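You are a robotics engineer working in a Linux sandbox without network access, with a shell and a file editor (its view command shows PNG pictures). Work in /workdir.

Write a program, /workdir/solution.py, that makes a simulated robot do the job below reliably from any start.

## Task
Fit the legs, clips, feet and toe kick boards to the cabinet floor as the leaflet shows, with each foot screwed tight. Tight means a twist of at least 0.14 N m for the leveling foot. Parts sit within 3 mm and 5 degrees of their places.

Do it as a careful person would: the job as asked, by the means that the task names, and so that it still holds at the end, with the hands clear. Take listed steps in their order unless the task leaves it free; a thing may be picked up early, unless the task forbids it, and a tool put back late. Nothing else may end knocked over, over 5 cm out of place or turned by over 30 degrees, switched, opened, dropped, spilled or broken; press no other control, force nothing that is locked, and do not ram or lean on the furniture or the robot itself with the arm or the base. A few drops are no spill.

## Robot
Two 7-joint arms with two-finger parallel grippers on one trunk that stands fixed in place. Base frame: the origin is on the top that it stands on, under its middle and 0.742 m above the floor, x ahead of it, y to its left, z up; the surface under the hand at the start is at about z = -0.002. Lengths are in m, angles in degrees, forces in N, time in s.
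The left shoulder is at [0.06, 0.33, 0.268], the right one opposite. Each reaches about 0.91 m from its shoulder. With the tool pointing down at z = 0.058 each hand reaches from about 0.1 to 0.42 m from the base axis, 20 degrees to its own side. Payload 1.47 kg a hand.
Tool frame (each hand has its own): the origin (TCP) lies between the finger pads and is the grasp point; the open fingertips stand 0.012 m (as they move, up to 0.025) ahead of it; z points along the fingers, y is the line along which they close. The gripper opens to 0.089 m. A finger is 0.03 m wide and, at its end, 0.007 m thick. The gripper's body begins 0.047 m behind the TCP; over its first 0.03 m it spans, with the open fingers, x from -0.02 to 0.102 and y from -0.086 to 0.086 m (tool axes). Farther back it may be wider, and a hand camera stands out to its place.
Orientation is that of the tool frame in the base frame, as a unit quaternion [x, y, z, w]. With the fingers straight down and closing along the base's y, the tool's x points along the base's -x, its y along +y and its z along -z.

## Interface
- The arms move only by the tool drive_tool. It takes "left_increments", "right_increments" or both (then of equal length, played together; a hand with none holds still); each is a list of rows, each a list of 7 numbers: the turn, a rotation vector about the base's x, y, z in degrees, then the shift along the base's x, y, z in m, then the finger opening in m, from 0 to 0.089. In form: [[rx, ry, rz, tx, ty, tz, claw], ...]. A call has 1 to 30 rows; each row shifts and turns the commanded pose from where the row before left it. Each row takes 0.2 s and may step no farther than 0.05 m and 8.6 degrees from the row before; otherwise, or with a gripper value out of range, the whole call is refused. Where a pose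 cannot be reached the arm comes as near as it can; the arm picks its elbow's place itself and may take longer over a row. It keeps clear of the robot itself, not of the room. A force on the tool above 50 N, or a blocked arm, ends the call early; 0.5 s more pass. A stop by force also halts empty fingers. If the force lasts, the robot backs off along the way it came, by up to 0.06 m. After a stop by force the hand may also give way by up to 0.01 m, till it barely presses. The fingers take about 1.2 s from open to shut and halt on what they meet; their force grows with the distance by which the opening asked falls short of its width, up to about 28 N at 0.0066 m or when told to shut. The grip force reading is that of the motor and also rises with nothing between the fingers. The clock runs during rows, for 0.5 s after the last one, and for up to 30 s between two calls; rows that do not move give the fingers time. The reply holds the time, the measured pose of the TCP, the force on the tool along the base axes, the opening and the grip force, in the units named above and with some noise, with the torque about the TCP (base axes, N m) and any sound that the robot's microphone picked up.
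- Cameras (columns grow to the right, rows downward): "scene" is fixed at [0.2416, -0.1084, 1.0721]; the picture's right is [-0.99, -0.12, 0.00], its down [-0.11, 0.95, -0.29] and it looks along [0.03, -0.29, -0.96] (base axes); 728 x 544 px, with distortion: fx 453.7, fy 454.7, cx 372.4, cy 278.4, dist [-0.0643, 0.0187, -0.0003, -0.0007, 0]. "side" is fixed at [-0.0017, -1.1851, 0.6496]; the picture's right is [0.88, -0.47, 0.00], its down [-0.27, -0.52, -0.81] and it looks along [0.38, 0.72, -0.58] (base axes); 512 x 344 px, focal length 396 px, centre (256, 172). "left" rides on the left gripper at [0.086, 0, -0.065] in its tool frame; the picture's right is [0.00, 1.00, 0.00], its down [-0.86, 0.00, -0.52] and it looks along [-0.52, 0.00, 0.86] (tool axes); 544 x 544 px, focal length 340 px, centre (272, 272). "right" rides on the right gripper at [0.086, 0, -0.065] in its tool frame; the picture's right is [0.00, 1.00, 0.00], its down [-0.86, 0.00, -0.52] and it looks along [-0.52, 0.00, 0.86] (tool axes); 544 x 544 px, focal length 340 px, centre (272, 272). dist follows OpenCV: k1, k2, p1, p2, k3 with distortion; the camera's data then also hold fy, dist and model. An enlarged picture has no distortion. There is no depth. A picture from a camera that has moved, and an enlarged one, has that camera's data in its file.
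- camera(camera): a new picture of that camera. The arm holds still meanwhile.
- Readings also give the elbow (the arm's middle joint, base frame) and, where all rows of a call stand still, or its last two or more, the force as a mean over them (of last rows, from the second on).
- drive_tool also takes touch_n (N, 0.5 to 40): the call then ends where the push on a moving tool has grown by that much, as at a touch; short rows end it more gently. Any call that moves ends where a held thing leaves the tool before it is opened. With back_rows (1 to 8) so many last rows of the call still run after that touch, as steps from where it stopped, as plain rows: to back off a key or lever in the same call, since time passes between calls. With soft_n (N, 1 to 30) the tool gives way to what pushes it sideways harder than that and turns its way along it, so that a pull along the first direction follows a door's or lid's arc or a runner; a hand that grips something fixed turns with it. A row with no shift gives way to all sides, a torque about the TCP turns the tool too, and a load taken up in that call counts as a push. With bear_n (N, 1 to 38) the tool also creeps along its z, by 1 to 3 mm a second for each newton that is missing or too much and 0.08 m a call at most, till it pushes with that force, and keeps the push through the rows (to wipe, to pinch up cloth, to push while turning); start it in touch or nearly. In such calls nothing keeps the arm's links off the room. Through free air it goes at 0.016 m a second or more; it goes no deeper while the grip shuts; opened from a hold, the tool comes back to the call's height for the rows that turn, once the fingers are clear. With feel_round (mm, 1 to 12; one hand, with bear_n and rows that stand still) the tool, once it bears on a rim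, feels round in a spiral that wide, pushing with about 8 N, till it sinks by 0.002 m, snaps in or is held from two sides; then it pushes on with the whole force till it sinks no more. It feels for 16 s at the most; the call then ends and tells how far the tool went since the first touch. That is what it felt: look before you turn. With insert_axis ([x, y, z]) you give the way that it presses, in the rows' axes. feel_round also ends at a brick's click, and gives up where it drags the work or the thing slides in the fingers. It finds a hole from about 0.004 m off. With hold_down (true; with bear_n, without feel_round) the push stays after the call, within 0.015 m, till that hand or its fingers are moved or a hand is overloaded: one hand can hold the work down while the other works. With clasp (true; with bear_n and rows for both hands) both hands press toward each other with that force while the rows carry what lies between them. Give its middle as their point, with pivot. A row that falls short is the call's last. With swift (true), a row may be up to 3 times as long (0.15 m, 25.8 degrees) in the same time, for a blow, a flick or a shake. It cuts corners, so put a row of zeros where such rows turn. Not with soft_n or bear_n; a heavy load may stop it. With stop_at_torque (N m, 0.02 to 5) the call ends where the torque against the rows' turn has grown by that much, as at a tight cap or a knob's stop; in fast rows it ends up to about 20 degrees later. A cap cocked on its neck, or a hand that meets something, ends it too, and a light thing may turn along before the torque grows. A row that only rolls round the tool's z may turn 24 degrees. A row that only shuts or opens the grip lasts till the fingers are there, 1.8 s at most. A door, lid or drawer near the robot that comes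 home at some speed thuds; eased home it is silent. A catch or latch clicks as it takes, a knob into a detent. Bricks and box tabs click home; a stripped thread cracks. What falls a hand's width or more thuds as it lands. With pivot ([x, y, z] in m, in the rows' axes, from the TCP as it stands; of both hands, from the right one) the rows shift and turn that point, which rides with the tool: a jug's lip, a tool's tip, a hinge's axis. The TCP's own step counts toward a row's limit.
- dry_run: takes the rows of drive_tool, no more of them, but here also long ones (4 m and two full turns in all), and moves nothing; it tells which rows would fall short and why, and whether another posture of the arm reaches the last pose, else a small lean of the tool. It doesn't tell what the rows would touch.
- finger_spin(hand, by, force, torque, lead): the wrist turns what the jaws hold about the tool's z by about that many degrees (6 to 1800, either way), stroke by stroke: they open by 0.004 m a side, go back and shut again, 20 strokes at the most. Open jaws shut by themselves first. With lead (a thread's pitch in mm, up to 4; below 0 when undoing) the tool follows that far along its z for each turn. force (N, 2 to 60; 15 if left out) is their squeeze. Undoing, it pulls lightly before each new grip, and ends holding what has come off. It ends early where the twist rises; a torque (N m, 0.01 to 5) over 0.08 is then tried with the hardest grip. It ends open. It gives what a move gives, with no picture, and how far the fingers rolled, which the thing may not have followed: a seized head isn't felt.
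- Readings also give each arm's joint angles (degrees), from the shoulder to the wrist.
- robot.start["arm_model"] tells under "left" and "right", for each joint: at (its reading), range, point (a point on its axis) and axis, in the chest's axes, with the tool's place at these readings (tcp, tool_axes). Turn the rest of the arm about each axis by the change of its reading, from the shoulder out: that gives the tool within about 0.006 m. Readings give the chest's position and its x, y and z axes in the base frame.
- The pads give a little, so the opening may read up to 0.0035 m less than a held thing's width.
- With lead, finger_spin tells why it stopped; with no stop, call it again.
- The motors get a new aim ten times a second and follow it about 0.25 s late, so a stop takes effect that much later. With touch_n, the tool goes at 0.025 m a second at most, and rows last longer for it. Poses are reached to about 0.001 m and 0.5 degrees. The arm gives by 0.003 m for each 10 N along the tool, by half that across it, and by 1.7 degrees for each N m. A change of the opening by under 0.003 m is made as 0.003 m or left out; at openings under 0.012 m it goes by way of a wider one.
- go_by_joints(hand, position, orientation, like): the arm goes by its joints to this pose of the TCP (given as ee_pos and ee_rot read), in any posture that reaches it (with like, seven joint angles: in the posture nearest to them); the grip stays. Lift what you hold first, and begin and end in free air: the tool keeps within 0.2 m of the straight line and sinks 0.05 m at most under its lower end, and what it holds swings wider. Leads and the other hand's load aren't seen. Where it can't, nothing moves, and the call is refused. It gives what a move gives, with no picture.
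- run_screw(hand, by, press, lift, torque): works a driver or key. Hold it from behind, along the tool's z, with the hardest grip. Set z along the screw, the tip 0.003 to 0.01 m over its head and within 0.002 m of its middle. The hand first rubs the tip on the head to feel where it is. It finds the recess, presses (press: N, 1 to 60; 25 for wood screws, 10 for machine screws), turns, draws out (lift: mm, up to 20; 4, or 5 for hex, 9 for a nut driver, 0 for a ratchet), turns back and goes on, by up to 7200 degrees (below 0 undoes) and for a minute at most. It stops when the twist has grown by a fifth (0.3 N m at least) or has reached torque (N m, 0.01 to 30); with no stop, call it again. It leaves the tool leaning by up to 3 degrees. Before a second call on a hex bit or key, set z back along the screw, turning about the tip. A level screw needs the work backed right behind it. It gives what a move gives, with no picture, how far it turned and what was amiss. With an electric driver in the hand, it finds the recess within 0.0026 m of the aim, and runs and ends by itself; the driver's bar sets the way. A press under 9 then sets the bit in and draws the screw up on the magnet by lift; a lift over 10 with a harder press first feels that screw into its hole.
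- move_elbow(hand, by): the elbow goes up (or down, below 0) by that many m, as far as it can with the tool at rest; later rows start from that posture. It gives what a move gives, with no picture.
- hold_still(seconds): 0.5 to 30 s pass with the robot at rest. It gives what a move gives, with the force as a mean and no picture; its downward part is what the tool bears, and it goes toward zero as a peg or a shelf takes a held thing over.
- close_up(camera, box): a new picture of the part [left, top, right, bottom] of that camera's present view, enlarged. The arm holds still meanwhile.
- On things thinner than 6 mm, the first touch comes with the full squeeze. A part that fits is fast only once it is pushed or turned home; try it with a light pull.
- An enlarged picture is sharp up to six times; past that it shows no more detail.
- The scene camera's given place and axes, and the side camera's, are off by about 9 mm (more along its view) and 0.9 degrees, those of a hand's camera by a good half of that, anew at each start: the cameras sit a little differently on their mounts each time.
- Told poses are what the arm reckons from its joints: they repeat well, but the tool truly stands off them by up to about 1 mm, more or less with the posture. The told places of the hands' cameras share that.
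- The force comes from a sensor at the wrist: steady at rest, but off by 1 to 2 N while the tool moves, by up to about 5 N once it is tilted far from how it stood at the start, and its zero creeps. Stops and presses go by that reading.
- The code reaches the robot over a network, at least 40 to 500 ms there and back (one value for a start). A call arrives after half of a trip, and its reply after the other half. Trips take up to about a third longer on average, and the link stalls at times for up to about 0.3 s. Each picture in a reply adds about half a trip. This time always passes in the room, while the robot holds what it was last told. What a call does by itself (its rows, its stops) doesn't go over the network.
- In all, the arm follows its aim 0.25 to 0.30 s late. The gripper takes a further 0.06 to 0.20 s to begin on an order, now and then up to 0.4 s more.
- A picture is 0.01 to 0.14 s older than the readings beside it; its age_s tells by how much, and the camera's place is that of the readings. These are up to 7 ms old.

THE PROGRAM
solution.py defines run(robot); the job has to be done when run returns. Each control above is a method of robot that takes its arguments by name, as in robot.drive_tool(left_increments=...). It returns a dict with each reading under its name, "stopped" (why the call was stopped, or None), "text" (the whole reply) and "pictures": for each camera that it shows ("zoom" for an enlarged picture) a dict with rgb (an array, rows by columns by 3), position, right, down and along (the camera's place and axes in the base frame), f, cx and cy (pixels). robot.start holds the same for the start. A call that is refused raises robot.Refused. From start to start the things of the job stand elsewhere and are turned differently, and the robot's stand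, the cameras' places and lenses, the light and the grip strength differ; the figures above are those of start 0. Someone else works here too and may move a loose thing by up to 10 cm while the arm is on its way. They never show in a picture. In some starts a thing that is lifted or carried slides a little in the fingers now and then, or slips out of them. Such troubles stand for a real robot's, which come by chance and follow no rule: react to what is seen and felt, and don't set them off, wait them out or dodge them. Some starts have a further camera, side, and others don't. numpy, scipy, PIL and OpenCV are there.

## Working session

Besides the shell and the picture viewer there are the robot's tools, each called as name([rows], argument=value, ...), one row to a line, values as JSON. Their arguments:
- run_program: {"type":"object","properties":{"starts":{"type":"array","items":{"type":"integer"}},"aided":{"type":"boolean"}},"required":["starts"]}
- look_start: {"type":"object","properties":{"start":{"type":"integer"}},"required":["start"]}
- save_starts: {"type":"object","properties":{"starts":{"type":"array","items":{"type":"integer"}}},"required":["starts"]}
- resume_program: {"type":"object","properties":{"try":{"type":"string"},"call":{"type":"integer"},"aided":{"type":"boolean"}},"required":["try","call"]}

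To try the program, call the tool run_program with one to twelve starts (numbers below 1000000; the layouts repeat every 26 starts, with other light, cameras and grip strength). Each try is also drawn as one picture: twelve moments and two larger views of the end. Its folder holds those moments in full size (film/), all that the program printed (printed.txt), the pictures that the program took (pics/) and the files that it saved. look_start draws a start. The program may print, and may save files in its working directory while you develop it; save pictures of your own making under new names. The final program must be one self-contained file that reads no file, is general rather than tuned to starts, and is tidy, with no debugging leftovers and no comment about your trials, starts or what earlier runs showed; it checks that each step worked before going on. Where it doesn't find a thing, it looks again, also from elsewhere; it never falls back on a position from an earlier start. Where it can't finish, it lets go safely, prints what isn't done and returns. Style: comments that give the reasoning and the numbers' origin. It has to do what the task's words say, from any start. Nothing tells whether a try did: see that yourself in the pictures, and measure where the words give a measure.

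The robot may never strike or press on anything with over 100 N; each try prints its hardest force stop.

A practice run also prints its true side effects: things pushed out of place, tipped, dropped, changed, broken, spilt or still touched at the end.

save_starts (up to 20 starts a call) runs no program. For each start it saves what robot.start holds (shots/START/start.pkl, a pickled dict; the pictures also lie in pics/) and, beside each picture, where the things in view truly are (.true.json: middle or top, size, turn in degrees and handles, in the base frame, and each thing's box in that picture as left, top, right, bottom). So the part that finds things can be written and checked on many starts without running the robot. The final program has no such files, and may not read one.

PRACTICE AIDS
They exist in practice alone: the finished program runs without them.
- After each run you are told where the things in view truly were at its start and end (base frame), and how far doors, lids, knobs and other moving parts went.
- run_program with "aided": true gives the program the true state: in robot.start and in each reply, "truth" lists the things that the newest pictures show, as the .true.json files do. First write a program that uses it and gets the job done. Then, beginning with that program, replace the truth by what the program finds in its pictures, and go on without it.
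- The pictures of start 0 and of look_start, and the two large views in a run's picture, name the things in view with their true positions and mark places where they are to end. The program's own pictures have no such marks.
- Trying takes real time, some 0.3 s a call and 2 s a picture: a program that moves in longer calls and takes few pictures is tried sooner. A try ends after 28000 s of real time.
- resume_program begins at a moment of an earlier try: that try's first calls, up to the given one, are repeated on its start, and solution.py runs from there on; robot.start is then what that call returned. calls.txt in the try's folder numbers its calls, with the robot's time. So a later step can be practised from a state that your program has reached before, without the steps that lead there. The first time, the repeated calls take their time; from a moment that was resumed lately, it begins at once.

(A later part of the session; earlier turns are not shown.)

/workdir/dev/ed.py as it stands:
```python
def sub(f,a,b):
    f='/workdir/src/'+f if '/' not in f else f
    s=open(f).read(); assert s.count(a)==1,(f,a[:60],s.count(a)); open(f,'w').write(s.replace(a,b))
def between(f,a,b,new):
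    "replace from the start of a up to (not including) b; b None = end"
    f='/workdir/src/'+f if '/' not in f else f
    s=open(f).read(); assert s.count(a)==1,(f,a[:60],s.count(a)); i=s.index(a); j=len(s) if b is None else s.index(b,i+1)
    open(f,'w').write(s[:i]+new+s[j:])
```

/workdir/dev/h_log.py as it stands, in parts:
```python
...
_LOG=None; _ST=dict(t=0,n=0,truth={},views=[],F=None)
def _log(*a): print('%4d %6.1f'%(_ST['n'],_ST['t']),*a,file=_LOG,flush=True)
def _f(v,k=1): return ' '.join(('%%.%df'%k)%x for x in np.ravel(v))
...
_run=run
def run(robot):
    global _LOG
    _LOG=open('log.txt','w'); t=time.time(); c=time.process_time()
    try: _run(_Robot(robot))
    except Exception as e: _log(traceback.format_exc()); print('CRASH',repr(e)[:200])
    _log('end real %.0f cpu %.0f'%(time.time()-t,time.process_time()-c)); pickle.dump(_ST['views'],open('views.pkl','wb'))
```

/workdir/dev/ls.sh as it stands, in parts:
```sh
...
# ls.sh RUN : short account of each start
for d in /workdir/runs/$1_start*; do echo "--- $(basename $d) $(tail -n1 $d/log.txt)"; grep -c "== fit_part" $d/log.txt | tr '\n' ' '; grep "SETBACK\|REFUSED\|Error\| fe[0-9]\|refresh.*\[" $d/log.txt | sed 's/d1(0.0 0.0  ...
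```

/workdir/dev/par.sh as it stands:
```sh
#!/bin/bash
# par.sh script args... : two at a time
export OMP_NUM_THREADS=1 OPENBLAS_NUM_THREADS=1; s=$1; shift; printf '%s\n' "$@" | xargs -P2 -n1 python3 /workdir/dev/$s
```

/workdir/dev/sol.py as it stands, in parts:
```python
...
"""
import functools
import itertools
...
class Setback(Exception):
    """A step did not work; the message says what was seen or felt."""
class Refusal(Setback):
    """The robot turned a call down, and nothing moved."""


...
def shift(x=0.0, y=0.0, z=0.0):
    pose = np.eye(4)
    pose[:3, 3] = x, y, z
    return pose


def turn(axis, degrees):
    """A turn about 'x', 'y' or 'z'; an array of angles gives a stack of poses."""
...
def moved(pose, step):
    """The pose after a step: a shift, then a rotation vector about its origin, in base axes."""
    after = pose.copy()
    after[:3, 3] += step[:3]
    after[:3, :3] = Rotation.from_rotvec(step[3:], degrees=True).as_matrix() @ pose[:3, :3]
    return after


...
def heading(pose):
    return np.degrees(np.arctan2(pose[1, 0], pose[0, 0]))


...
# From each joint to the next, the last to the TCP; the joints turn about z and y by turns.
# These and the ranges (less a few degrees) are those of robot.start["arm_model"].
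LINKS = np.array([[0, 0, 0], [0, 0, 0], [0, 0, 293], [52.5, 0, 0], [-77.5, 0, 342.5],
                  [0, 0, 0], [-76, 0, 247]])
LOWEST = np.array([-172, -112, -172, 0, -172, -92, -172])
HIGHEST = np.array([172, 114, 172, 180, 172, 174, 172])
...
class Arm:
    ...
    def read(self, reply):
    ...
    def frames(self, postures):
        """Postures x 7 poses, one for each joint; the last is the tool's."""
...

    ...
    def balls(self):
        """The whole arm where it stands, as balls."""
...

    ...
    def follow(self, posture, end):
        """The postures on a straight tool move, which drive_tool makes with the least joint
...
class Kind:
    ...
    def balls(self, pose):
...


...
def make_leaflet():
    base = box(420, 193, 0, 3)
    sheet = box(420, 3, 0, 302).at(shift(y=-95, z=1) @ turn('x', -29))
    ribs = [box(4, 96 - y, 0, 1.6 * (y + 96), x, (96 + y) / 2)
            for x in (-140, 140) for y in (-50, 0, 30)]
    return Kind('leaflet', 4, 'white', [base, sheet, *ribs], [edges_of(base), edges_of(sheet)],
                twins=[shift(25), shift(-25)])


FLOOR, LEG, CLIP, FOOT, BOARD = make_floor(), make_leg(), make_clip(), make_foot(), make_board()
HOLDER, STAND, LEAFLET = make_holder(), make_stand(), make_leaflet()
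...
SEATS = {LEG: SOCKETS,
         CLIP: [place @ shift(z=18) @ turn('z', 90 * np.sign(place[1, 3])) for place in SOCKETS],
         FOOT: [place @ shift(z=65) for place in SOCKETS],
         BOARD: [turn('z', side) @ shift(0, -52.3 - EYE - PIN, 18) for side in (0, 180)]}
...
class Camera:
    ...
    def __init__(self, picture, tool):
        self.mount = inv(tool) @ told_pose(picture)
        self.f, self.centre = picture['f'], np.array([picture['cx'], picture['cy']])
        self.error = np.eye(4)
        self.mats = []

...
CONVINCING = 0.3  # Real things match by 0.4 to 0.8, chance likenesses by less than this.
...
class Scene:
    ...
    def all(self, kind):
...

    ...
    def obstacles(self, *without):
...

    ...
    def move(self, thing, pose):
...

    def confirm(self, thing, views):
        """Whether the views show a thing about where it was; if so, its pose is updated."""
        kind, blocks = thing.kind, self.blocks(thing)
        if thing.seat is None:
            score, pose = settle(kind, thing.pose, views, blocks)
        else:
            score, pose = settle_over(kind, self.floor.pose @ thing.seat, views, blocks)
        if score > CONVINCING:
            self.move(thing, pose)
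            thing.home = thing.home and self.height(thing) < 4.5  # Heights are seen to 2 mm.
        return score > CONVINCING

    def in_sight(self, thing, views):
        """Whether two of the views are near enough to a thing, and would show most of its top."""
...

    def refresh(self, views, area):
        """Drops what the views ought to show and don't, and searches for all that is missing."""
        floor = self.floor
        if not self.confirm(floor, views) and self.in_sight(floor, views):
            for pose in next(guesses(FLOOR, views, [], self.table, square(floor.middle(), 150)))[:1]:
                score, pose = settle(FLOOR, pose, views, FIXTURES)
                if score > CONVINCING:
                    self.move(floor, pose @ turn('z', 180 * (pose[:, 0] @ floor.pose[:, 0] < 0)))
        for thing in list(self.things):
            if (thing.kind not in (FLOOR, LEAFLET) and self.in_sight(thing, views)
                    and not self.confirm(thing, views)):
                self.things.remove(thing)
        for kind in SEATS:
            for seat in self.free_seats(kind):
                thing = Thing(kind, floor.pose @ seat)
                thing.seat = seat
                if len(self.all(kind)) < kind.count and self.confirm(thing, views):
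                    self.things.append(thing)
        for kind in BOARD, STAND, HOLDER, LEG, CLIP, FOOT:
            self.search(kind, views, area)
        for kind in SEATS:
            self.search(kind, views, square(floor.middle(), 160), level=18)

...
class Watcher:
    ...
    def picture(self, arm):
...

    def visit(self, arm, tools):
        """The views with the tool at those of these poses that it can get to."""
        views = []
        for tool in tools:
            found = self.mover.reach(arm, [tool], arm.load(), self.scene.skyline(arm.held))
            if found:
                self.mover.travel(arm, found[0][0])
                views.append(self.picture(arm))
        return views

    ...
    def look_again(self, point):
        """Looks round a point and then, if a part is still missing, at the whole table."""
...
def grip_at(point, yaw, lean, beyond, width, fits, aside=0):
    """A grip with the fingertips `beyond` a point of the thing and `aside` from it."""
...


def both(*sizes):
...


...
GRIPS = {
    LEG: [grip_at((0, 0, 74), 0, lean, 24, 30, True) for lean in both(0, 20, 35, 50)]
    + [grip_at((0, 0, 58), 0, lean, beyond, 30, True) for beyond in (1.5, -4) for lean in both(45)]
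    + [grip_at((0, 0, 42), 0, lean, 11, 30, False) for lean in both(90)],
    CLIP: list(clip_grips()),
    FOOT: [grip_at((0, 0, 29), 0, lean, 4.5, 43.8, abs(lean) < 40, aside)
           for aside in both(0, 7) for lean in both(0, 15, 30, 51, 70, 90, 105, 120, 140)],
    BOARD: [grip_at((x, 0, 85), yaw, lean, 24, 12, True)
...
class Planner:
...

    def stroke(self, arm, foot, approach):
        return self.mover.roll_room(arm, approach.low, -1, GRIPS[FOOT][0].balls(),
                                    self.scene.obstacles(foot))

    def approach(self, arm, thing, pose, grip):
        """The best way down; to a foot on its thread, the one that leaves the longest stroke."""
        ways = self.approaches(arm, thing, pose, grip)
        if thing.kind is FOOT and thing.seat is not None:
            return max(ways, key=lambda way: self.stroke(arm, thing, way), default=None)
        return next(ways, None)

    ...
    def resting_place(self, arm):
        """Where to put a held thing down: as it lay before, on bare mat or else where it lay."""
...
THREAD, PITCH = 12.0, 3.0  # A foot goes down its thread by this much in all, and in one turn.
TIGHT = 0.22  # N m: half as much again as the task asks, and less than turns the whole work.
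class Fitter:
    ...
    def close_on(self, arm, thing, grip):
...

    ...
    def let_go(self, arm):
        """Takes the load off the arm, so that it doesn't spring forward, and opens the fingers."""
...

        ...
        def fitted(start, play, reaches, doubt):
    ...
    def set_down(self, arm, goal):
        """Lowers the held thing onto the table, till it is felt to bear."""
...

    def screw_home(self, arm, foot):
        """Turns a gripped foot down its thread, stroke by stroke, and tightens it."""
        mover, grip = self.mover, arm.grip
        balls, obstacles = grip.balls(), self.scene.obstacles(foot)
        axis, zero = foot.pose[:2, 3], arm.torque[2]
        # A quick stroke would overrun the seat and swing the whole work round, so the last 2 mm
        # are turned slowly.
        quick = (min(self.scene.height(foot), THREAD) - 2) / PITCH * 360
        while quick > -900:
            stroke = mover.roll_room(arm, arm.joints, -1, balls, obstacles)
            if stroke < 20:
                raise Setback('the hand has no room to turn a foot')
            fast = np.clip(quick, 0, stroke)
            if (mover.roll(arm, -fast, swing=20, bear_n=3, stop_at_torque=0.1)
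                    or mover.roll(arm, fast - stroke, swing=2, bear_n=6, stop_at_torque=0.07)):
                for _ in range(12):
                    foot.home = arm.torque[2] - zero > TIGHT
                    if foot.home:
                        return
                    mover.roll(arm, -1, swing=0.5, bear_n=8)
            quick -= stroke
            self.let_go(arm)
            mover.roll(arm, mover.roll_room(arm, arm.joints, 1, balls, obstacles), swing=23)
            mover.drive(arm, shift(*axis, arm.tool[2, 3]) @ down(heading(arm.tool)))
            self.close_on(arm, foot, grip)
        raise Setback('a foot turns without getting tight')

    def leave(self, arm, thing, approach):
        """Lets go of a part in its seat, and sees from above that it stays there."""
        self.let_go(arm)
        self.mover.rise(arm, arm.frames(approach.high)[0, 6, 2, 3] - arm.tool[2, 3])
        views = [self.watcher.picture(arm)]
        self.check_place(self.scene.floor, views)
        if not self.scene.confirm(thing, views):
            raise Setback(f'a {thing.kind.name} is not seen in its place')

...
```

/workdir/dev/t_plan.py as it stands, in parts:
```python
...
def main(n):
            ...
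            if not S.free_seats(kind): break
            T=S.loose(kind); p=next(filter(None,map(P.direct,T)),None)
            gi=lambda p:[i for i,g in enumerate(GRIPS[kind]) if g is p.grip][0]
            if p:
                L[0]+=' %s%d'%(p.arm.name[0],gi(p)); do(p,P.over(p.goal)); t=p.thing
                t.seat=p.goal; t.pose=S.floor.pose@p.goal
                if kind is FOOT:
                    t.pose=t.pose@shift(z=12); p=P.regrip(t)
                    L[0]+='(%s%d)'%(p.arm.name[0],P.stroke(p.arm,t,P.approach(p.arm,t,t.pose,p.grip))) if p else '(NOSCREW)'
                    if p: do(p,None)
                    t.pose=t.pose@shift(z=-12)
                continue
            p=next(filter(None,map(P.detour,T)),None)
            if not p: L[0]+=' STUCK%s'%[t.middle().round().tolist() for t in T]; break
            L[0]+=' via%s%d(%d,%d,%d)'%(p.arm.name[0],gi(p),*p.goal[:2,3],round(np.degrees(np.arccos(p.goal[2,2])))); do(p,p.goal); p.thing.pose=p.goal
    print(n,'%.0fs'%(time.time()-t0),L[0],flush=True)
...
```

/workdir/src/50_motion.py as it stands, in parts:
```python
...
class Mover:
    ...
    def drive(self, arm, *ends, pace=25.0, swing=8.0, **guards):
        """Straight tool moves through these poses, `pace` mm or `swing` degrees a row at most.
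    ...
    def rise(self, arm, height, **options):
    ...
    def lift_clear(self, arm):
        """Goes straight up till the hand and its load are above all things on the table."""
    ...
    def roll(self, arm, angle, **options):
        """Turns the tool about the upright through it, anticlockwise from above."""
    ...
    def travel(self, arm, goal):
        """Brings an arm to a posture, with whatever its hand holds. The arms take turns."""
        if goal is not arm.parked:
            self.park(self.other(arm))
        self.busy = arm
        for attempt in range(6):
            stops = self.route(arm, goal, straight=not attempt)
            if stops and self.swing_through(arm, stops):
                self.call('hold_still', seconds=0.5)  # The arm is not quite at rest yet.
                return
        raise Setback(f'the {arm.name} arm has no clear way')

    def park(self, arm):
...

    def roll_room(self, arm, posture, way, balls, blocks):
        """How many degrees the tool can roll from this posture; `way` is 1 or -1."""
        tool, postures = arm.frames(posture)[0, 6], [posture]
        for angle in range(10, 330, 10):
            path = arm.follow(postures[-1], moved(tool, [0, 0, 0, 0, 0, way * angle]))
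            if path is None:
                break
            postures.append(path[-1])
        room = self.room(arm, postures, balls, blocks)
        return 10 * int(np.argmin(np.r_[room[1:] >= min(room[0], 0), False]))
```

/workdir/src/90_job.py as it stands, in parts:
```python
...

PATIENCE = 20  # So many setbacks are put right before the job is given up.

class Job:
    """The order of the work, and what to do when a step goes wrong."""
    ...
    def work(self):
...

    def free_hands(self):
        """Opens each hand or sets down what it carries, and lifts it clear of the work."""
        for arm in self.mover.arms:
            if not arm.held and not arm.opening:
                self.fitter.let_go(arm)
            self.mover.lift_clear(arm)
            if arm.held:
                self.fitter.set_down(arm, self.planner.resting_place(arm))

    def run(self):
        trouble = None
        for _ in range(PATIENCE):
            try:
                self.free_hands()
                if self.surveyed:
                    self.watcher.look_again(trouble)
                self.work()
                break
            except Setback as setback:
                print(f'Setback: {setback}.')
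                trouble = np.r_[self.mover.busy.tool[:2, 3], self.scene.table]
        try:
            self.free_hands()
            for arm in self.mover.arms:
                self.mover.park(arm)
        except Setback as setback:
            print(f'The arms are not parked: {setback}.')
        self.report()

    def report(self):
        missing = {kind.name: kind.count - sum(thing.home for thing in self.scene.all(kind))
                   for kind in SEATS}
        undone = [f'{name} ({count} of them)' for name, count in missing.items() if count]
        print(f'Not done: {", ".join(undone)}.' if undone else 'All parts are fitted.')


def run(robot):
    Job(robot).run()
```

View /workdir/v/a.jpg

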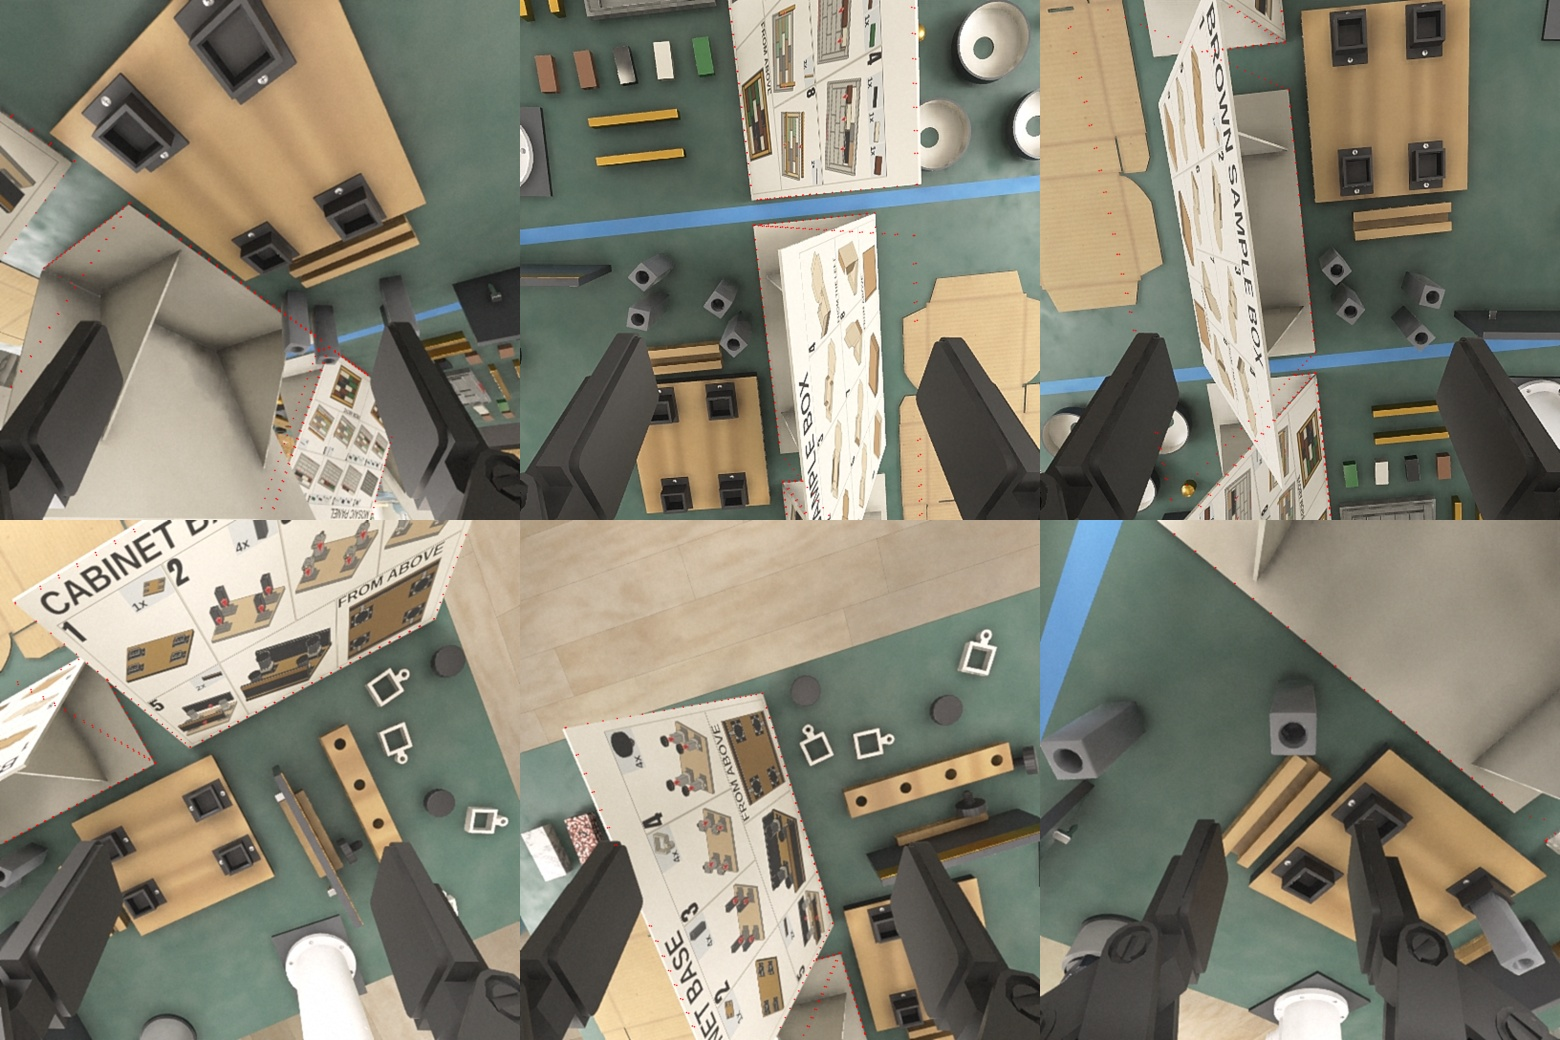

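```bash
cd /workdir && sed -n '330,429p' runs/018_start7/log.txt | cut -c6-135 | sed 's/ 0.0 0.0 0.0)/)/; s/    r / /' | awk 'NR<=22 || NR>=72'
```

```text
 683.0 == finish right foot[393.7 -182.3 88.7|93.7 t0.0] g0 [-90.0 -52.3 86.0|0.0 t0.0]
 689.8 go  [393.9 -182.1 276.3|-176.4 t0.0] F -0.3 0.7 0.2 T-0.01 w59.7 
 691.1   confirm cabinet floor True m0.75 step 0.1 -0.5 -0.0 0.0 -0.0 0.1 true-est -0.9 1.5 -0.1 tilt 0
 691.1   confirm foot True m0.44 step 0.3 -0.2 -3.2 0.0 0.0 0.0 true-est -1.3 0.8 2.0 tilt 0
 697.5 d25(0.2 0.3 -0.9 -124.6) to5 [393.9 -182.0 151.3|-175.9 t0.1] F 0.0 0.7 0.3 T0.01 w59.7 
 697.5   confirm cabinet floor True m0.80 step 0.1 0.1 -0.0 0.0 -0.0 0.0 true-est -1.1 1.4 -0.1 tilt 0
 697.5   confirm foot True m0.50 step -0.0 -0.2 1.6 0.0 0.0 -0.0 true-est -1.4 0.9 0.4 tilt 0
 699.9 d5(-0.3 0.5 -1.0 -16.5) to5 [394.5 -182.9 135.3|-176.4 t0.1] F -0.1 0.7 0.2 T0.01 w59.7 
 702.1 d1(0.0)  [394.5 -182.9 135.4|-176.4 t0.1] F -0.1 0.7 0.4 T0.01 w43.5 
 707.1 d16(-320.0) be3 st0.1 [394.3 -182.7 132.8|-136.4 t0.1] F 0.0 1.8 0.3 T0.03 w43.5 
 708.5 d1(0.0)  [394.3 -183.1 132.7|-136.4 t0.1] F 0.1 0.5 0.1 T0.01 w59.7 
 712.2 d14(320.0)  [394.2 -183.1 132.3|-176.0 t0.2] F -0.1 0.6 0.2 T0.00 w59.7 
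 713.4 d1(-0.0 0.2 0.1 0.0)  [394.3 -183.2 132.3|-176.2 t0.1] F 0.0 0.6 0.2 T0.00 w59.7 
 715.6 d1(0.0)  [394.4 -183.2 132.4|-176.2 t0.1] F -0.1 0.6 0.4 T-0.01 w44.0 
 720.9 d16(-320.0) be3 st0.1 [394.6 -182.7 129.8|-136.3 t0.3] F -0.7 0.9 2.8 T0.02 w44.0 
 722.3 d1(0.0)  [394.3 -183.0 129.3|-136.3 t0.3] F 0.1 0.7 0.0 T0.00 w59.7 
 726.1 d14(320.0)  [394.3 -182.8 129.2|-176.2 t0.2] F -0.1 0.5 0.2 T0.02 w59.7 
 727.2 d1(0.0 0.1 -0.2 0.0)  [394.2 -182.8 129.1|-176.2 t0.2] F -0.2 0.5 0.1 T0.02 w59.7 
 729.4 d1(0.0)  [394.3 -183.1 129.2|-176.2 t0.2] F -0.1 0.6 0.3 T0.02 w44.0 
 733.9 d16(-320.0) be3 st0.1 [394.5 -183.5 126.6|-136.1 t0.4] F -0.6 0.8 0.4 T0.02 w44.0 
 735.3 d1(0.0)  [394.5 -183.5 126.5|-135.9 t0.4] F -0.1 0.5 0.1 T0.00 w59.7 
 739.0 d14(320.0)  [394.9 -183.4 126.6|-175.9 t0.3] F -0.1 0.6 0.2 T0.00 w59.7 
 854.2 d10(-20.0) be6 st0.07 [394.5 -182.8 117.0|-167.5 t0.5] F -0.4 0.3 0.8 T0.00 w43.5 STOP stopped in row 3 (r
 855.5 d2(-1.0) be8 [395.4 -181.9 116.8|-168.4 t0.7] F -4.3 -0.9 11.7 T0.09 w43.5 
 856.8 d2(-1.0) be8 [394.7 -182.1 116.8|-169.2 t0.5] F -2.6 1.2 6.8 T0.08 w43.5 
 858.1 d2(-1.0) be8 [394.9 -182.1 116.8|-170.4 t0.5] F -2.7 1.0 8.7 T0.10 w43.5 
 859.3 d2(-1.0) be8 [394.6 -182.0 116.8|-171.2 t0.6] F -1.7 0.1 6.6 T0.10 w43.5 
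 860.6 d2(-1.0) be8 [395.0 -181.7 116.8|-172.1 t0.8] F -3.7 -1.0 9.8 T0.13 w43.5 
 861.9 d2(-1.0) be8 [394.8 -182.2 116.8|-173.2 t0.5] F -1.6 0.1 6.6 T0.14 w43.5 
 863.1 d2(-1.0) be8 [395.1 -181.9 116.7|-173.9 t0.7] F -3.6 -0.9 9.8 T0.16 w43.5 
 864.3 d2(-1.0) be8 [394.7 -181.9 116.7|-175.3 t0.7] F -1.6 -0.3 6.7 T0.16 w43.5 
 865.8 d2(-1.0) be8 [394.9 -182.2 116.7|-176.1 t0.5] F -2.3 -0.3 8.6 T0.16 w43.5 
 867.1 d2(-1.0) be8 [394.9 -182.1 116.7|-176.9 t0.6] F -4.4 -0.4 10.4 T0.17 w43.5 
 868.5 d2(-1.0) be8 [395.1 -181.8 116.7|-177.9 t0.7] F -3.6 -1.1 9.7 T0.17 w43.5 
 869.7 d2(-1.0) be8 [394.9 -182.1 116.7|-179.1 t0.6] F -1.7 -0.2 6.6 T0.19 w43.5 
 870.8 d1(0.0 0.0 0.0 2.1)  [394.8 -182.0 116.8|-179.2 t0.7] F -1.2 -0.1 3.1 T0.18 w43.5 
 872.2 d1(0.0)  [394.6 -182.5 115.4|-179.4 t0.5] F 0.0 0.5 0.2 T0.01 w59.1 
 873.3 d1(10.0)  [394.7 -182.4 115.4|-169.2 t0.5] F -0.2 0.4 0.2 T0.02 w59.1 
 874.4 d1(-0.0 -0.3 -0.6 0.0)  [394.9 -183.6 115.3|-169.3 t0.1] F -0.1 0.4 0.0 T0.02 w59.1 
 876.6 d1(0.0)  [394.5 -183.6 115.9|-169.3 t0.1] F 0.0 0.6 0.3 T0.02 w44.0 
 877.8 d10(-20.0) be6 st0.07 [394.4 -183.5 115.9|-170.0 t0.2] F -0.2 0.3 0.5 T0.00 w44.0 STOP stopped in row 2 (r
 879.2 d2(-1.0) be8 [395.0 -182.7 115.6|-170.5 t0.3] F -3.1 -0.8 11.0 T0.17 w44.0 
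 880.5 d2(-1.0) be8 [394.8 -182.9 115.7|-171.6 t0.3] F -1.9 0.0 6.5 T0.12 w44.0 
 881.8 d2(-1.0) be8 [394.8 -182.6 115.6|-172.5 t0.4] F -2.5 -0.1 8.6 T0.21 w44.0 
 883.0 d2(-1.0) be8 [394.9 -183.1 115.7|-173.7 t0.2] F -3.0 0.7 9.1 T0.24 w44.0 
 884.1 d1(0.0 0.0 0.0 3.2)  [394.5 -183.1 115.8|-173.6 t0.4] F 0.4 0.8 2.3 T0.19 w44.0 
 885.5 d1(0.0)  [393.7 -183.2 114.7|-174.0 t0.3] F 0.1 0.4 0.1 T0.01 w60.5 
 887.8 d7(0.0 0.0 0.0 161.8)  [393.8 -183.7 277.1|-174.0 t0.3] F -0.1 0.5 0.1 T0.02 w60.5 
 887.8   confirm cabinet floor True m0.84 step 0.7 0.3 0.0 -0.0 -0.0 -0.0 true-est -0.8 1.1 -0.1 tilt 0
 887.8   confirm foot True m0.48 step -0.2 0.2 -10.8 -0.0 -0.0 -0.0 true-est -0.8 1.4 -0.7 tilt 0
 887.8 == fit_part right foot[414.9 -456.6 -9.4|0.0 t0.0] g0 [-90.0 52.3 86.0|0.0 t0.0]
```

```bash
cd /workdir && sed -n '352,401p' runs/018_start7/log.txt | grep "be[368]" | cut -c6-105 | sed 's/ 0.0 0.0 0.0)/)/; s/    r / /' | awk 'NR<=16'; echo; for s in 7 13; do awk '/== finish/{printf "\n"} /be[368]/{for(i=1;i<=NF;i++) if($i~/^T-?[0-9]/) t=$i; if($0~/be8/) printf "%s ",substr(t,3); else {printf "%s%s%s ",$5,t,($0~/STOP/?"!":"")}}' runs/018_start$s/log.txt; done
```

```text
 744.1 d3(-50.9) be3 st0.1 [394.0 -182.6 126.2|132.7 t0.6] F -1.3 0.7 2.9 T0.03 w43
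 751.0 d30(-59.8) be6 st0.07 [394.3 -182.7 125.7|73.0 t0.7] F -2.7 1.4 5.6 T0.05 w4
 757.9 d30(-59.8) be6 st0.07 [394.3 -182.5 125.2|13.2 t0.4] F -0.4 0.5 4.3 T0.03 w4
 765.1 d30(-59.8) be6 st0.07 [394.0 -182.4 124.6|-46.2 t0.3] F -1.6 0.5 5.3 T0.04 w
 772.0 d30(-59.8) be6 st0.07 [394.0 -182.6 124.1|-106.1 t0.1] F -2.8 1.1 5.6 T0.03 
 775.8 d15(-29.9) be6 st0.07 [394.3 -182.6 123.8|-136.0 t0.3] F -2.0 1.4 5.3 T0.04 
 789.1 d10(-20.0) be6 st0.07 [394.8 -182.2 122.2|164.4 t0.3] F -1.1 -0.5 6.0 T0.04 
 800.2 d15(-30.0) be6 st0.07 [394.5 -183.2 121.0|164.3 t0.3] F -1.8 0.2 6.6 T0.04 w
 813.1 d15(-30.0) be6 st0.07 [394.1 -183.0 120.8|164.3 t0.3] F -1.9 0.6 5.0 T0.04 w
 823.9 d10(-20.0) be6 st0.07 [394.8 -182.3 119.7|174.2 t0.5] F -1.2 0.3 4.5 T0.03 w
 834.9 d10(-20.0) be6 st0.07 [394.2 -182.7 118.3|174.2 t0.2] F -2.6 1.1 6.7 T0.04 w
 846.0 d10(-20.0) be6 st0.07 [394.3 -182.9 117.1|174.3 t0.5] F -1.1 0.1 6.4 T0.07 w
 854.2 d10(-20.0) be6 st0.07 [394.5 -182.8 117.0|-167.5 t0.5] F -0.4 0.3 0.8 T0.00 


0.0T0.03 0.0T0.02 0.0T0.02 0.0T0.03 0.0T0.05 0.0T0.03 0.0T0.04 0.0T0.03 0.0T0.04 0.0T0.04 0.0T0.04 0.0T0.04 0.0T0.03 0.0T0.04 0.0T0.07 0.0T0.00! .09 .08 .10 .10 .13 .14 .16 .16 .16 .17 .17 .19 0.0T0.00! .17 .12 .21 .24 
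0.0T0.04 0.0T0.05 0.0T0.03 0.0T0.01 0.0T0.04 0.0T0.05 0.0T0.03 0.0T0.04 0.0T0.05 0.0T0.00! .12 .13 .14 .15 .15 .16 .17 .18 .19 .20 .21 .22 0.0T-0.01! .14 .21 .25 
0.0T0.04 0.0T0.04 0.0T0.03 0.0T0.04 0.0T0.04 0.0T0.04 0.0T0.04 0.0T0.04 0.0T0.04 0.0T0.04 0.0T0.04 0.0T0.04 0.0T0.03 0.0T0.04 0.0T0.04 0.0T0.04 0.0T0.01! .10 .10 .10 .11 .12 .12 .13 .13 .16 .17 .18 .18 0.0T0.01! .19 .16 .22 .23 .22 .24 
0.0T0.04 0.0T0.03 0.0T0.03 0.0T0.04 0.0T0.04 0.0T0.05 0.0T0.05 0.0T0.04 0.0T0.04 0.0T0.04 0.0T0.04 0.0T0.04 0.0T0.05 0.0T0.02! .10 .08 .11 .12 .12 .14 .15 .16 .16 .17 .18 .19 0.0T0.02! .12 .15 .22 .22 .24 
0.0T0.02 0.0T0.04 0.0T0.04 0.0T0.03 0.0T0.04 0.0T0.04 0.0T0.04 0.0T0.03 0.0T0.03 0.0T0.03 0.0T0.04 0.0T0.04 0.0T0.00! .08 .09 .10 .08 .11 .12 .12 .14 .15 .16 .17 .18 0.0T0.00! .09 .18 .21 .21 .23 .24 
0.0T0.03 0.0T0.03 0.0T0.02 0.0T0.03 0.0T0.04 0.0T0.04 0.0T0.03 0.0T0.04 0.0T0.04 0.0T0.04 0.0T0.04 0.0T0.04 0.0T0.05 0.0T0.04 0.0T0.04 0.0T0.01! .09 .09 .09 .10 .10 .12 .12 .12 .13 .13 .16 .17 0.0T0.01! .16 .19 .20 .21 .22 .23 .23 .25 
```

```bash
cd /workdir && sed -n '779,799p' runs/018_start13/log.txt | cut -c1-125; grep -h "confirm" runs/018_start{7,13}/log.txt | awk '{k=$4" "$5; if($4=="cabinet"||$5=="holder"||$5=="stand"){k=$5" "$6; m=$7}else m=$6; m=substr(m,2)+0; n[k]++; s[k]+=m; if(!(k in lo)||m<lo[k])lo[k]=m; if(m>hi[k])hi[k]=m} END{for(k in n) print k,n[k],lo[k],s[k]/n[k],hi[k]}' | sort
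```

```text
 749 1435.4 !! SETBACK no foot can be found and reached
 750 1446.2    r go  [283.2 -283.0 293.2|-90.0 t20.2] F 0.1 -1.0 -0.2 T0.00 w16.0 
 753 1449.2    r go  [317.0 -137.2 325.0|-0.0 t0.4] F 0.5 -0.8 -0.6 T0.00 w16.0 
 755 1450.3 !! SETBACK the right arm has no clear way
 756 1466.9    r go  [316.9 -283.1 293.2|-90.1 t20.2] F 0.7 -1.1 -0.1 T0.04 w16.0 
 759 1469.9    r go  [351.4 -137.5 325.6|0.1 t0.4] F 0.4 -0.9 -0.7 T0.01 w16.0 
 762 1473.1    r go  [317.1 7.9 293.1|89.9 t20.1] F 0.4 -0.8 -0.6 T-0.01 w16.0 
 765 1477.2    r go  [283.1 -138.1 325.1|180.0 t0.1] F 0.5 -0.9 -0.4 T0.00 w16.0 
 767 1478.3   confirm cabinet floor True m0.70 step 0.6 -0.3 0.0 0.0 0.0 0.1 true-est -0.7 -0.4 -0.1 tilt 0
 767 1478.3   confirm board stand True m0.68 step 0.2 0.1 -0.0 0.0 0.0 0.1 true-est -0.2 -1.6 -0.1 tilt 0
 767 1478.3   confirm leg True m0.55 step -0.2 0.4 -0.0 -0.0 -0.0 0.0 true-est -0.3 -1.6 -0.2 tilt 0
 767 1478.3   confirm clip True m0.46 step -0.4 -0.5 0.6 0.0 -0.0 -1.2 true-est -1.0 -0.5 -0.6 tilt 0
 767 1478.3   confirm clip True m0.52 step 0.2 -0.8 -0.3 0.0 0.0 -0.7 true-est -0.5 -0.6 -0.2 tilt 0
 767 1478.3   confirm clip False m0.28 step 0.0 0.0 0.0 0.0 0.0 0.0 true-est -0.9 -0.8 -0.6 tilt 0
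 767 1478.3   confirm foot True m0.58 step -0.1 -0.1 -0.3 0.0 -0.0 -0.0 true-est -1.6 -1.0 -0.1 tilt 0
 767 1478.3   confirm foot True m0.64 step 0.2 -0.1 -0.8 -0.0 0.0 0.0 true-est -0.8 -0.5 0.2 tilt 0
 767 1478.3   confirm foot True m0.55 step -0.1 0.2 0.0 -0.0 -0.0 -0.0 true-est -0.5 -1.4 0.1 tilt 0
 767 1478.3   confirm clip True m0.42 step 0.0 0.5 0.1 -0.0 -0.0 0.1 true-est -1.2 -0.5 -0.4 tilt 0
 767 1478.3   confirm foot True m0.53 step 0.7 0.5 0.0 0.0 -0.0 -0.0 true-est -0.4 -2.1 -0.1 tilt 180
 767 1478.3   confirm clip False m0.27 step 0.0 0.0 0.0 0.0 0.0 0.0 true-est -0.9 -1.2 -0.6 tilt 0
 767 1478.3   refresh 4 views; gone clip[405.6 -75.0 34.6|4.3 t0.0] new
board True 21 0.39 0.525238 0.58
clip False 22 0 0.149545 0.28
clip True 74 0.34 0.531081 0.76
floor True 114 0.4 0.687632 0.85
foot False 7 0 0.0457143 0.16
foot True 117 0.36 0.538974 0.67
holder True 13 0.78 0.794615 0.83
leg False 4 0 0 
leg True 58 0.38 0.487069 0.65
stand True 24 0.63 0.674583 0.79
```

```bash
cd /workdir && cat dev/ed.py
PYTHONPATH=dev python3 - <<'E'
from ed import *
sub('20_arm','''# These and the ranges (less a few degrees) are those of robot.start["arm_model"].
''','''# These and the ranges (less a few degrees) are those of robot.start["arm_model"]. Joint 6 stays
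# above zero, though: at -12 the wrist is singular, and the robot carries nothing through there.
''')
sub('20_arm','-172, -92, -172]','-172, 2, -172]')
sub('30_parts','twins=[shift(25), shift(-25)])','twins=[turn(\'z\', 180), shift(25), shift(-25)])')
sub('40_vision','''        self.f, self.centre = picture['f'], np.array([picture['cx'], picture['cy']])
        self.error''','''        self.error''')
sub('70_grips','''for lean in both(0, 15, 30, 51, 70, 90, 105, 120, 140)],''','''for lean in both(0, 15, 30, 51, 70, 90, 105)]
    + [grip_at((0, 0, 8), 0, lean, 2, 14.6, False) for lean in both(135, 122, 148)],''')
sub('45_scene','''    def confirm(self, thing, views):''','''    def confirm(self, thing, views, needed=CONVINCING):''')
sub('45_scene','''        if score > CONVINCING:
            self.move(thing, pose)
            thing.home = thing.home and self.height(thing) < 4.5  # Heights are seen to 2 mm.
        return score > CONVINCING''','''        if score > CONVINCING:
            self.move(thing, pose)
            thing.home = thing.home and self.height(thing) < 4.5  # Heights are seen to 2 mm.
        return score > needed''')
sub('45_scene','''        for thing in list(self.things):
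            if (thing.kind not in (FLOOR, LEAFLET) and self.in_sight(thing, views)
                    and not self.confirm(thing, views)):''','''        for thing in list(self.things):
            # Fitted parts hide and shade each other, and one that was felt home needs less proof.
            if (thing.kind not in (FLOOR, LEAFLET) and self.in_sight(thing, views)
                    and not self.confirm(thing, views, CONVINCING * (0.6 if thing.home else 1))):''')
sub('50_motion',"raise Setback(f'the {arm.name} arm has no clear way')","raise Refusal(f'the {arm.name} arm has no clear way')")
sub('00_head','"""The robot turned a call down, and nothing moved."""','"""A move could not be made, and no harm was done."""')
sub('00_head','import functools','import contextlib\nimport functools')
sub('60_looking','''            if found:
                self.mover.travel(arm, found[0][0])
                views.append(self.picture(arm))''','''            if found:
                with contextlib.suppress(Refusal):
                    self.mover.travel(arm, found[0][0])
                    views.append(self.picture(arm))''')
between('80_fitting','    def screw_home','    def leave','''    def screw_home(self, arm, foot):
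        """Turns a gripped foot down its thread, stroke by stroke, and tightens it."""
        mover, gripped, zero = self.mover, arm.tool, arm.torque[2]
        stroke = self.planner.stroke(arm, foot, arm.joints)
        if stroke < 20:
            raise Setback('the hand has no room to turn a foot')

        def rolled():
            return (heading(gripped) - heading(arm.tool) + 5) % 360 - 5

        height, turned = min(self.scene.height(foot), THREAD), 0
        # A quick stroke would overrun the seat and swing the whole work round, so the last 2 mm
        # are turned slowly. Running free, the thread takes 0.04 N m.
        quick = (height - 2) / PITCH * 360
        for _ in range(int((quick + 900) / stroke) + 3):
            fast = np.clip(quick - turned, 0, stroke)
            seated = (mover.roll(arm, -fast, swing=20, bear_n=3, stop_at_torque=0.1)
                      or mover.roll(arm, fast - stroke, swing=4, bear_n=6, stop_at_torque=0.08))
            # From there the twist grows by 0.01 N m a degree. It reads true only at rest.
            for _ in np.arange(rolled(), min(rolled() + 24, stroke + 3), 1.5) if seated else ():
                mover.roll(arm, -1.5, swing=0.75, bear_n=8)
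                foot.home = arm.torque[2] - zero > TIGHT
                if foot.home:
                    return
            turned += rolled()
            self.let_go(arm)
            mover.roll(arm, rolled(), swing=23)
            mover.drive(arm, shift(z=-min(turned / 360 * PITCH, height)) @ gripped)
            self.close_on(arm, foot, arm.grip)
        raise Setback('a foot turns without getting tight')

''')
between('70_grips','    def stroke','    def approach(','''    def stroke(self, arm, foot, posture):
        """How many degrees the tool can turn a foot clockwise from this posture."""
        tool, postures = arm.frames(posture)[0, 6], [posture]
        for angle in range(10, 330, 10):
            path = arm.follow(postures[-1], moved(tool, [0, 0, 0, 0, 0, -angle]))
            if path is None:
                break
            postures.append(path[-1])
        room = self.mover.room(arm, postures, GRIPS[FOOT][0].balls(), self.scene.obstacles(foot))
        return 10 * int(np.argmin(np.r_[room[1:] >= min(room[0], 0), False]))

''')
sub('70_grips','self.stroke(arm, thing, way), default','self.stroke(arm, thing, way.low), default')
s=open('src/50_motion.py').read(); open('src/50_motion.py','w').write(s[:s.index('\n    def roll_room')])
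between('90_job','    def free_hands','    def report','''    def free_hands(self):
        """Opens each hand or sets down what it carries, and lifts it clear of the work."""
        for arm in self.mover.arms:
            if not arm.held and not arm.opening:
                self.fitter.let_go(arm)
            self.mover.lift_clear(arm)
            if arm.held:
                self.fitter.set_down(arm, self.planner.resting_place(arm))

    def missing(self):
        return {kind.name: kind.count - sum(thing.home for thing in self.scene.all(kind))
                for kind in SEATS}

    def persevere(self):
        """Works, and after each setback looks again where it came, till nothing more helps."""
        trouble, setbacks = None, []
        while len(setbacks) < 5 * PATIENCE and setbacks.count(self.missing()) < PATIENCE:
            try:
                self.free_hands()
                if self.surveyed:
                    self.watcher.look_again(trouble)
                self.work()
                return
            except Setback as setback:
                print(f'Setback: {setback}.')
                trouble = np.r_[self.mover.busy.tool[:2, 3], self.scene.table]
                setbacks.append(self.missing())

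    def retire(self):
        """Leaves both hands empty and clear of the work, as far as each step allows."""
        with contextlib.suppress(Setback):
            self.free_hands()
        for arm in self.mover.arms:
            with contextlib.suppress(Setback):
                if arm.held:  # No way to a free place: it is lowered onto whatever is below.
                    self.mover.rise(arm, self.scene.table - arm.tool[2, 3], pace=3, touch_n=4)
                    self.fitter.let_go(arm)
                    self.mover.lift_clear(arm)
                self.mover.park(arm)

''')
s=open('src/90_job.py').read(); s=s[:s.index('    def report')]+'''
def run(robot):
    job = Job(robot)
    job.persevere()
    job.retire()
    undone = [f'{name} ({count} of them)' for name, count in job.missing().items() if count]
    print(f'Not fitted: {", ".join(undone)}.' if undone else 'All parts are fitted.')
'''
s=s.replace("PATIENCE = 20  # So many setbacks are put right before the job is given up.","PATIENCE = 7  # After so many setbacks with no further part fitted, the job is given up.")
open('src/90_job.py','w').write(s)
s=open('dev/t_plan.py').read().replace("P.approach(p.arm,t,t.pose,p.grip)))","P.approach(p.arm,t,t.pose,p.grip).low))"); open('dev/t_plan.py','w').write(s)
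s=open('dev/h_log.py').read().replace("def _log(*a): print(","_print=print\ndef print(*a):\n    if not str(a[0]).startswith('Setback'): _print(*a)\nPATIENCE=4\ndef _log(*a): _print("); open('dev/h_log.py','w').write(s)
E
python3 dev/build.py h_log; time dev/par.sh t_plan.py 0 1 2 4 7 8 9 13 16 19 21 23
```

```text
def sub(f,a,b):
    f='/workdir/src/'+f if '/' not in f else f
    s=open(f).read(); assert s.count(a)==1,(f,a[:60],s.count(a)); open(f,'w').write(s.replace(a,b))
def between(f,a,b,new):
    "replace from the start of a up to (not including) b; b None = end"
    f='/workdir/src/'+f if '/' not in f else f
    s=open(f).read(); assert s.count(a)==1,(f,a[:60],s.count(a)); i=s.index(a); j=len(s) if b is None else s.index(b,i+1)
    open(f,'w').write(s[:i]+new+s[j:])
1901 lines
0 15s  slide[10.  3.] |leg r0 r0 r0 r0 |clip r0 r0 r0 r0 |foot r0(r320) r0(r320) r0(r320) r0(r320) |board r0 r0
1 16s  slide[29. -8.] |leg r0 r0 r1 r2 |clip r0 r0 r0 viar2(229,20,0) r5 |foot r0(r320) r0(r180) r0(r320) r0(r240) |board r0 r0
4 15s  slide[20.  0.] |leg r0 r0 r0 r0 |clip r0 r0 r0 r0 |foot r0(r320) r0(r320) r2(r190) r0(r320) |board r0 r0
2 25s  |leg l0 l2 l0 r0 |clip r0 r0 r0 viar29(347,257,0)+2 r1 |foot r0(r320) r0(r320) r0(r180) viar10(126,-100,51) r2(r320) |board r0 r0
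7 19s  |leg r0 r0 r0 r0 |clip r0 r4 r0 r0 |foot r0(r320) r0(r320) r0(r320) viar8(286,250,51) r4(r320) |board r0 r0
8 14s  |leg r9 r0 r0 r0 |clip r0 r0 r0 r0 |foot r0(r320) r0(r320) r0(r320) r0(r320) |board r0 r0
13 16s  |leg r0 r0 r0 r0 |clip r0 r0 r0 r0 |foot r0(r320) r0(r320) r0(r320) viar11(330,130,51) r3(r320) |board r0 r0
9 39s  |leg l0 l0 l0 l0 |clip l49+2 r0 viar14(299,420,0) viar14(99,110,0) r0 viar2(289,-430,0) r0 |foot r0(r320) r0(r320) r0(r320) viar45(320,-419,51) r0(r320) |board r0 r0
16 31s  |leg l0 l0 l7 l0 |clip l49 r0 r0 viar18(320,339,0) r0 |foot r2+2(r320) r0(r320) r0(r320) r0(r320) |board r20 l0
19 26s  slide[35. 20.] |leg r0 r0 r0 r7 |clip r0 r0 r0 viar2(239,110,0) r1 |foot r0(r320) r0(r240) r0(r220) r0(r320) |board r0 r26+2
21 20s  slide[ 35. -20.] |leg r0 r0 r7 r0 |clip r0 r0 r0 r4 |foot r0(r320) r0(r170) r3(r60) r3(r290) |board r0 r0
23 17s  slide[10.  3.] |leg r0 r0 r0 r0 |clip r0 r0 r1 r1 |foot r0(r320) r0(r300) r4(r200) r4(r320) |board r0 r0Traceback (most recent call last):
  File "<stdin>", line 2, in <module>
  File "/workdir/dev/ed.py", line 3, in sub
    s=open(f).read(); assert s.count(a)==1,(f,a[:60],s.count(a)); open(f,'w').write(s.replace(a,b))
      ~~~~^^^
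FileNotFoundError: [Errno 2] No such file or directory: '/workdir/src/20_arm'

real	2m16.527s
user	4m17.054s
sys	0m2.869s
```

```bash
cd /workdir && sed -i "s#f='/workdir/src/'+f if '/' not in f else f#f='/workdir/src/'+f.replace('.py','')+'.py' if '/' not in f else f#" dev/ed.py; ls -t /tmp/bash_jobs.*/ | head -3; ls /tmp/bash_jobs.*/$(ls -t /tmp/bash_jobs.*/ | sed -n 2p)
```

```text
32ee9729421e
32ee9729421e
```

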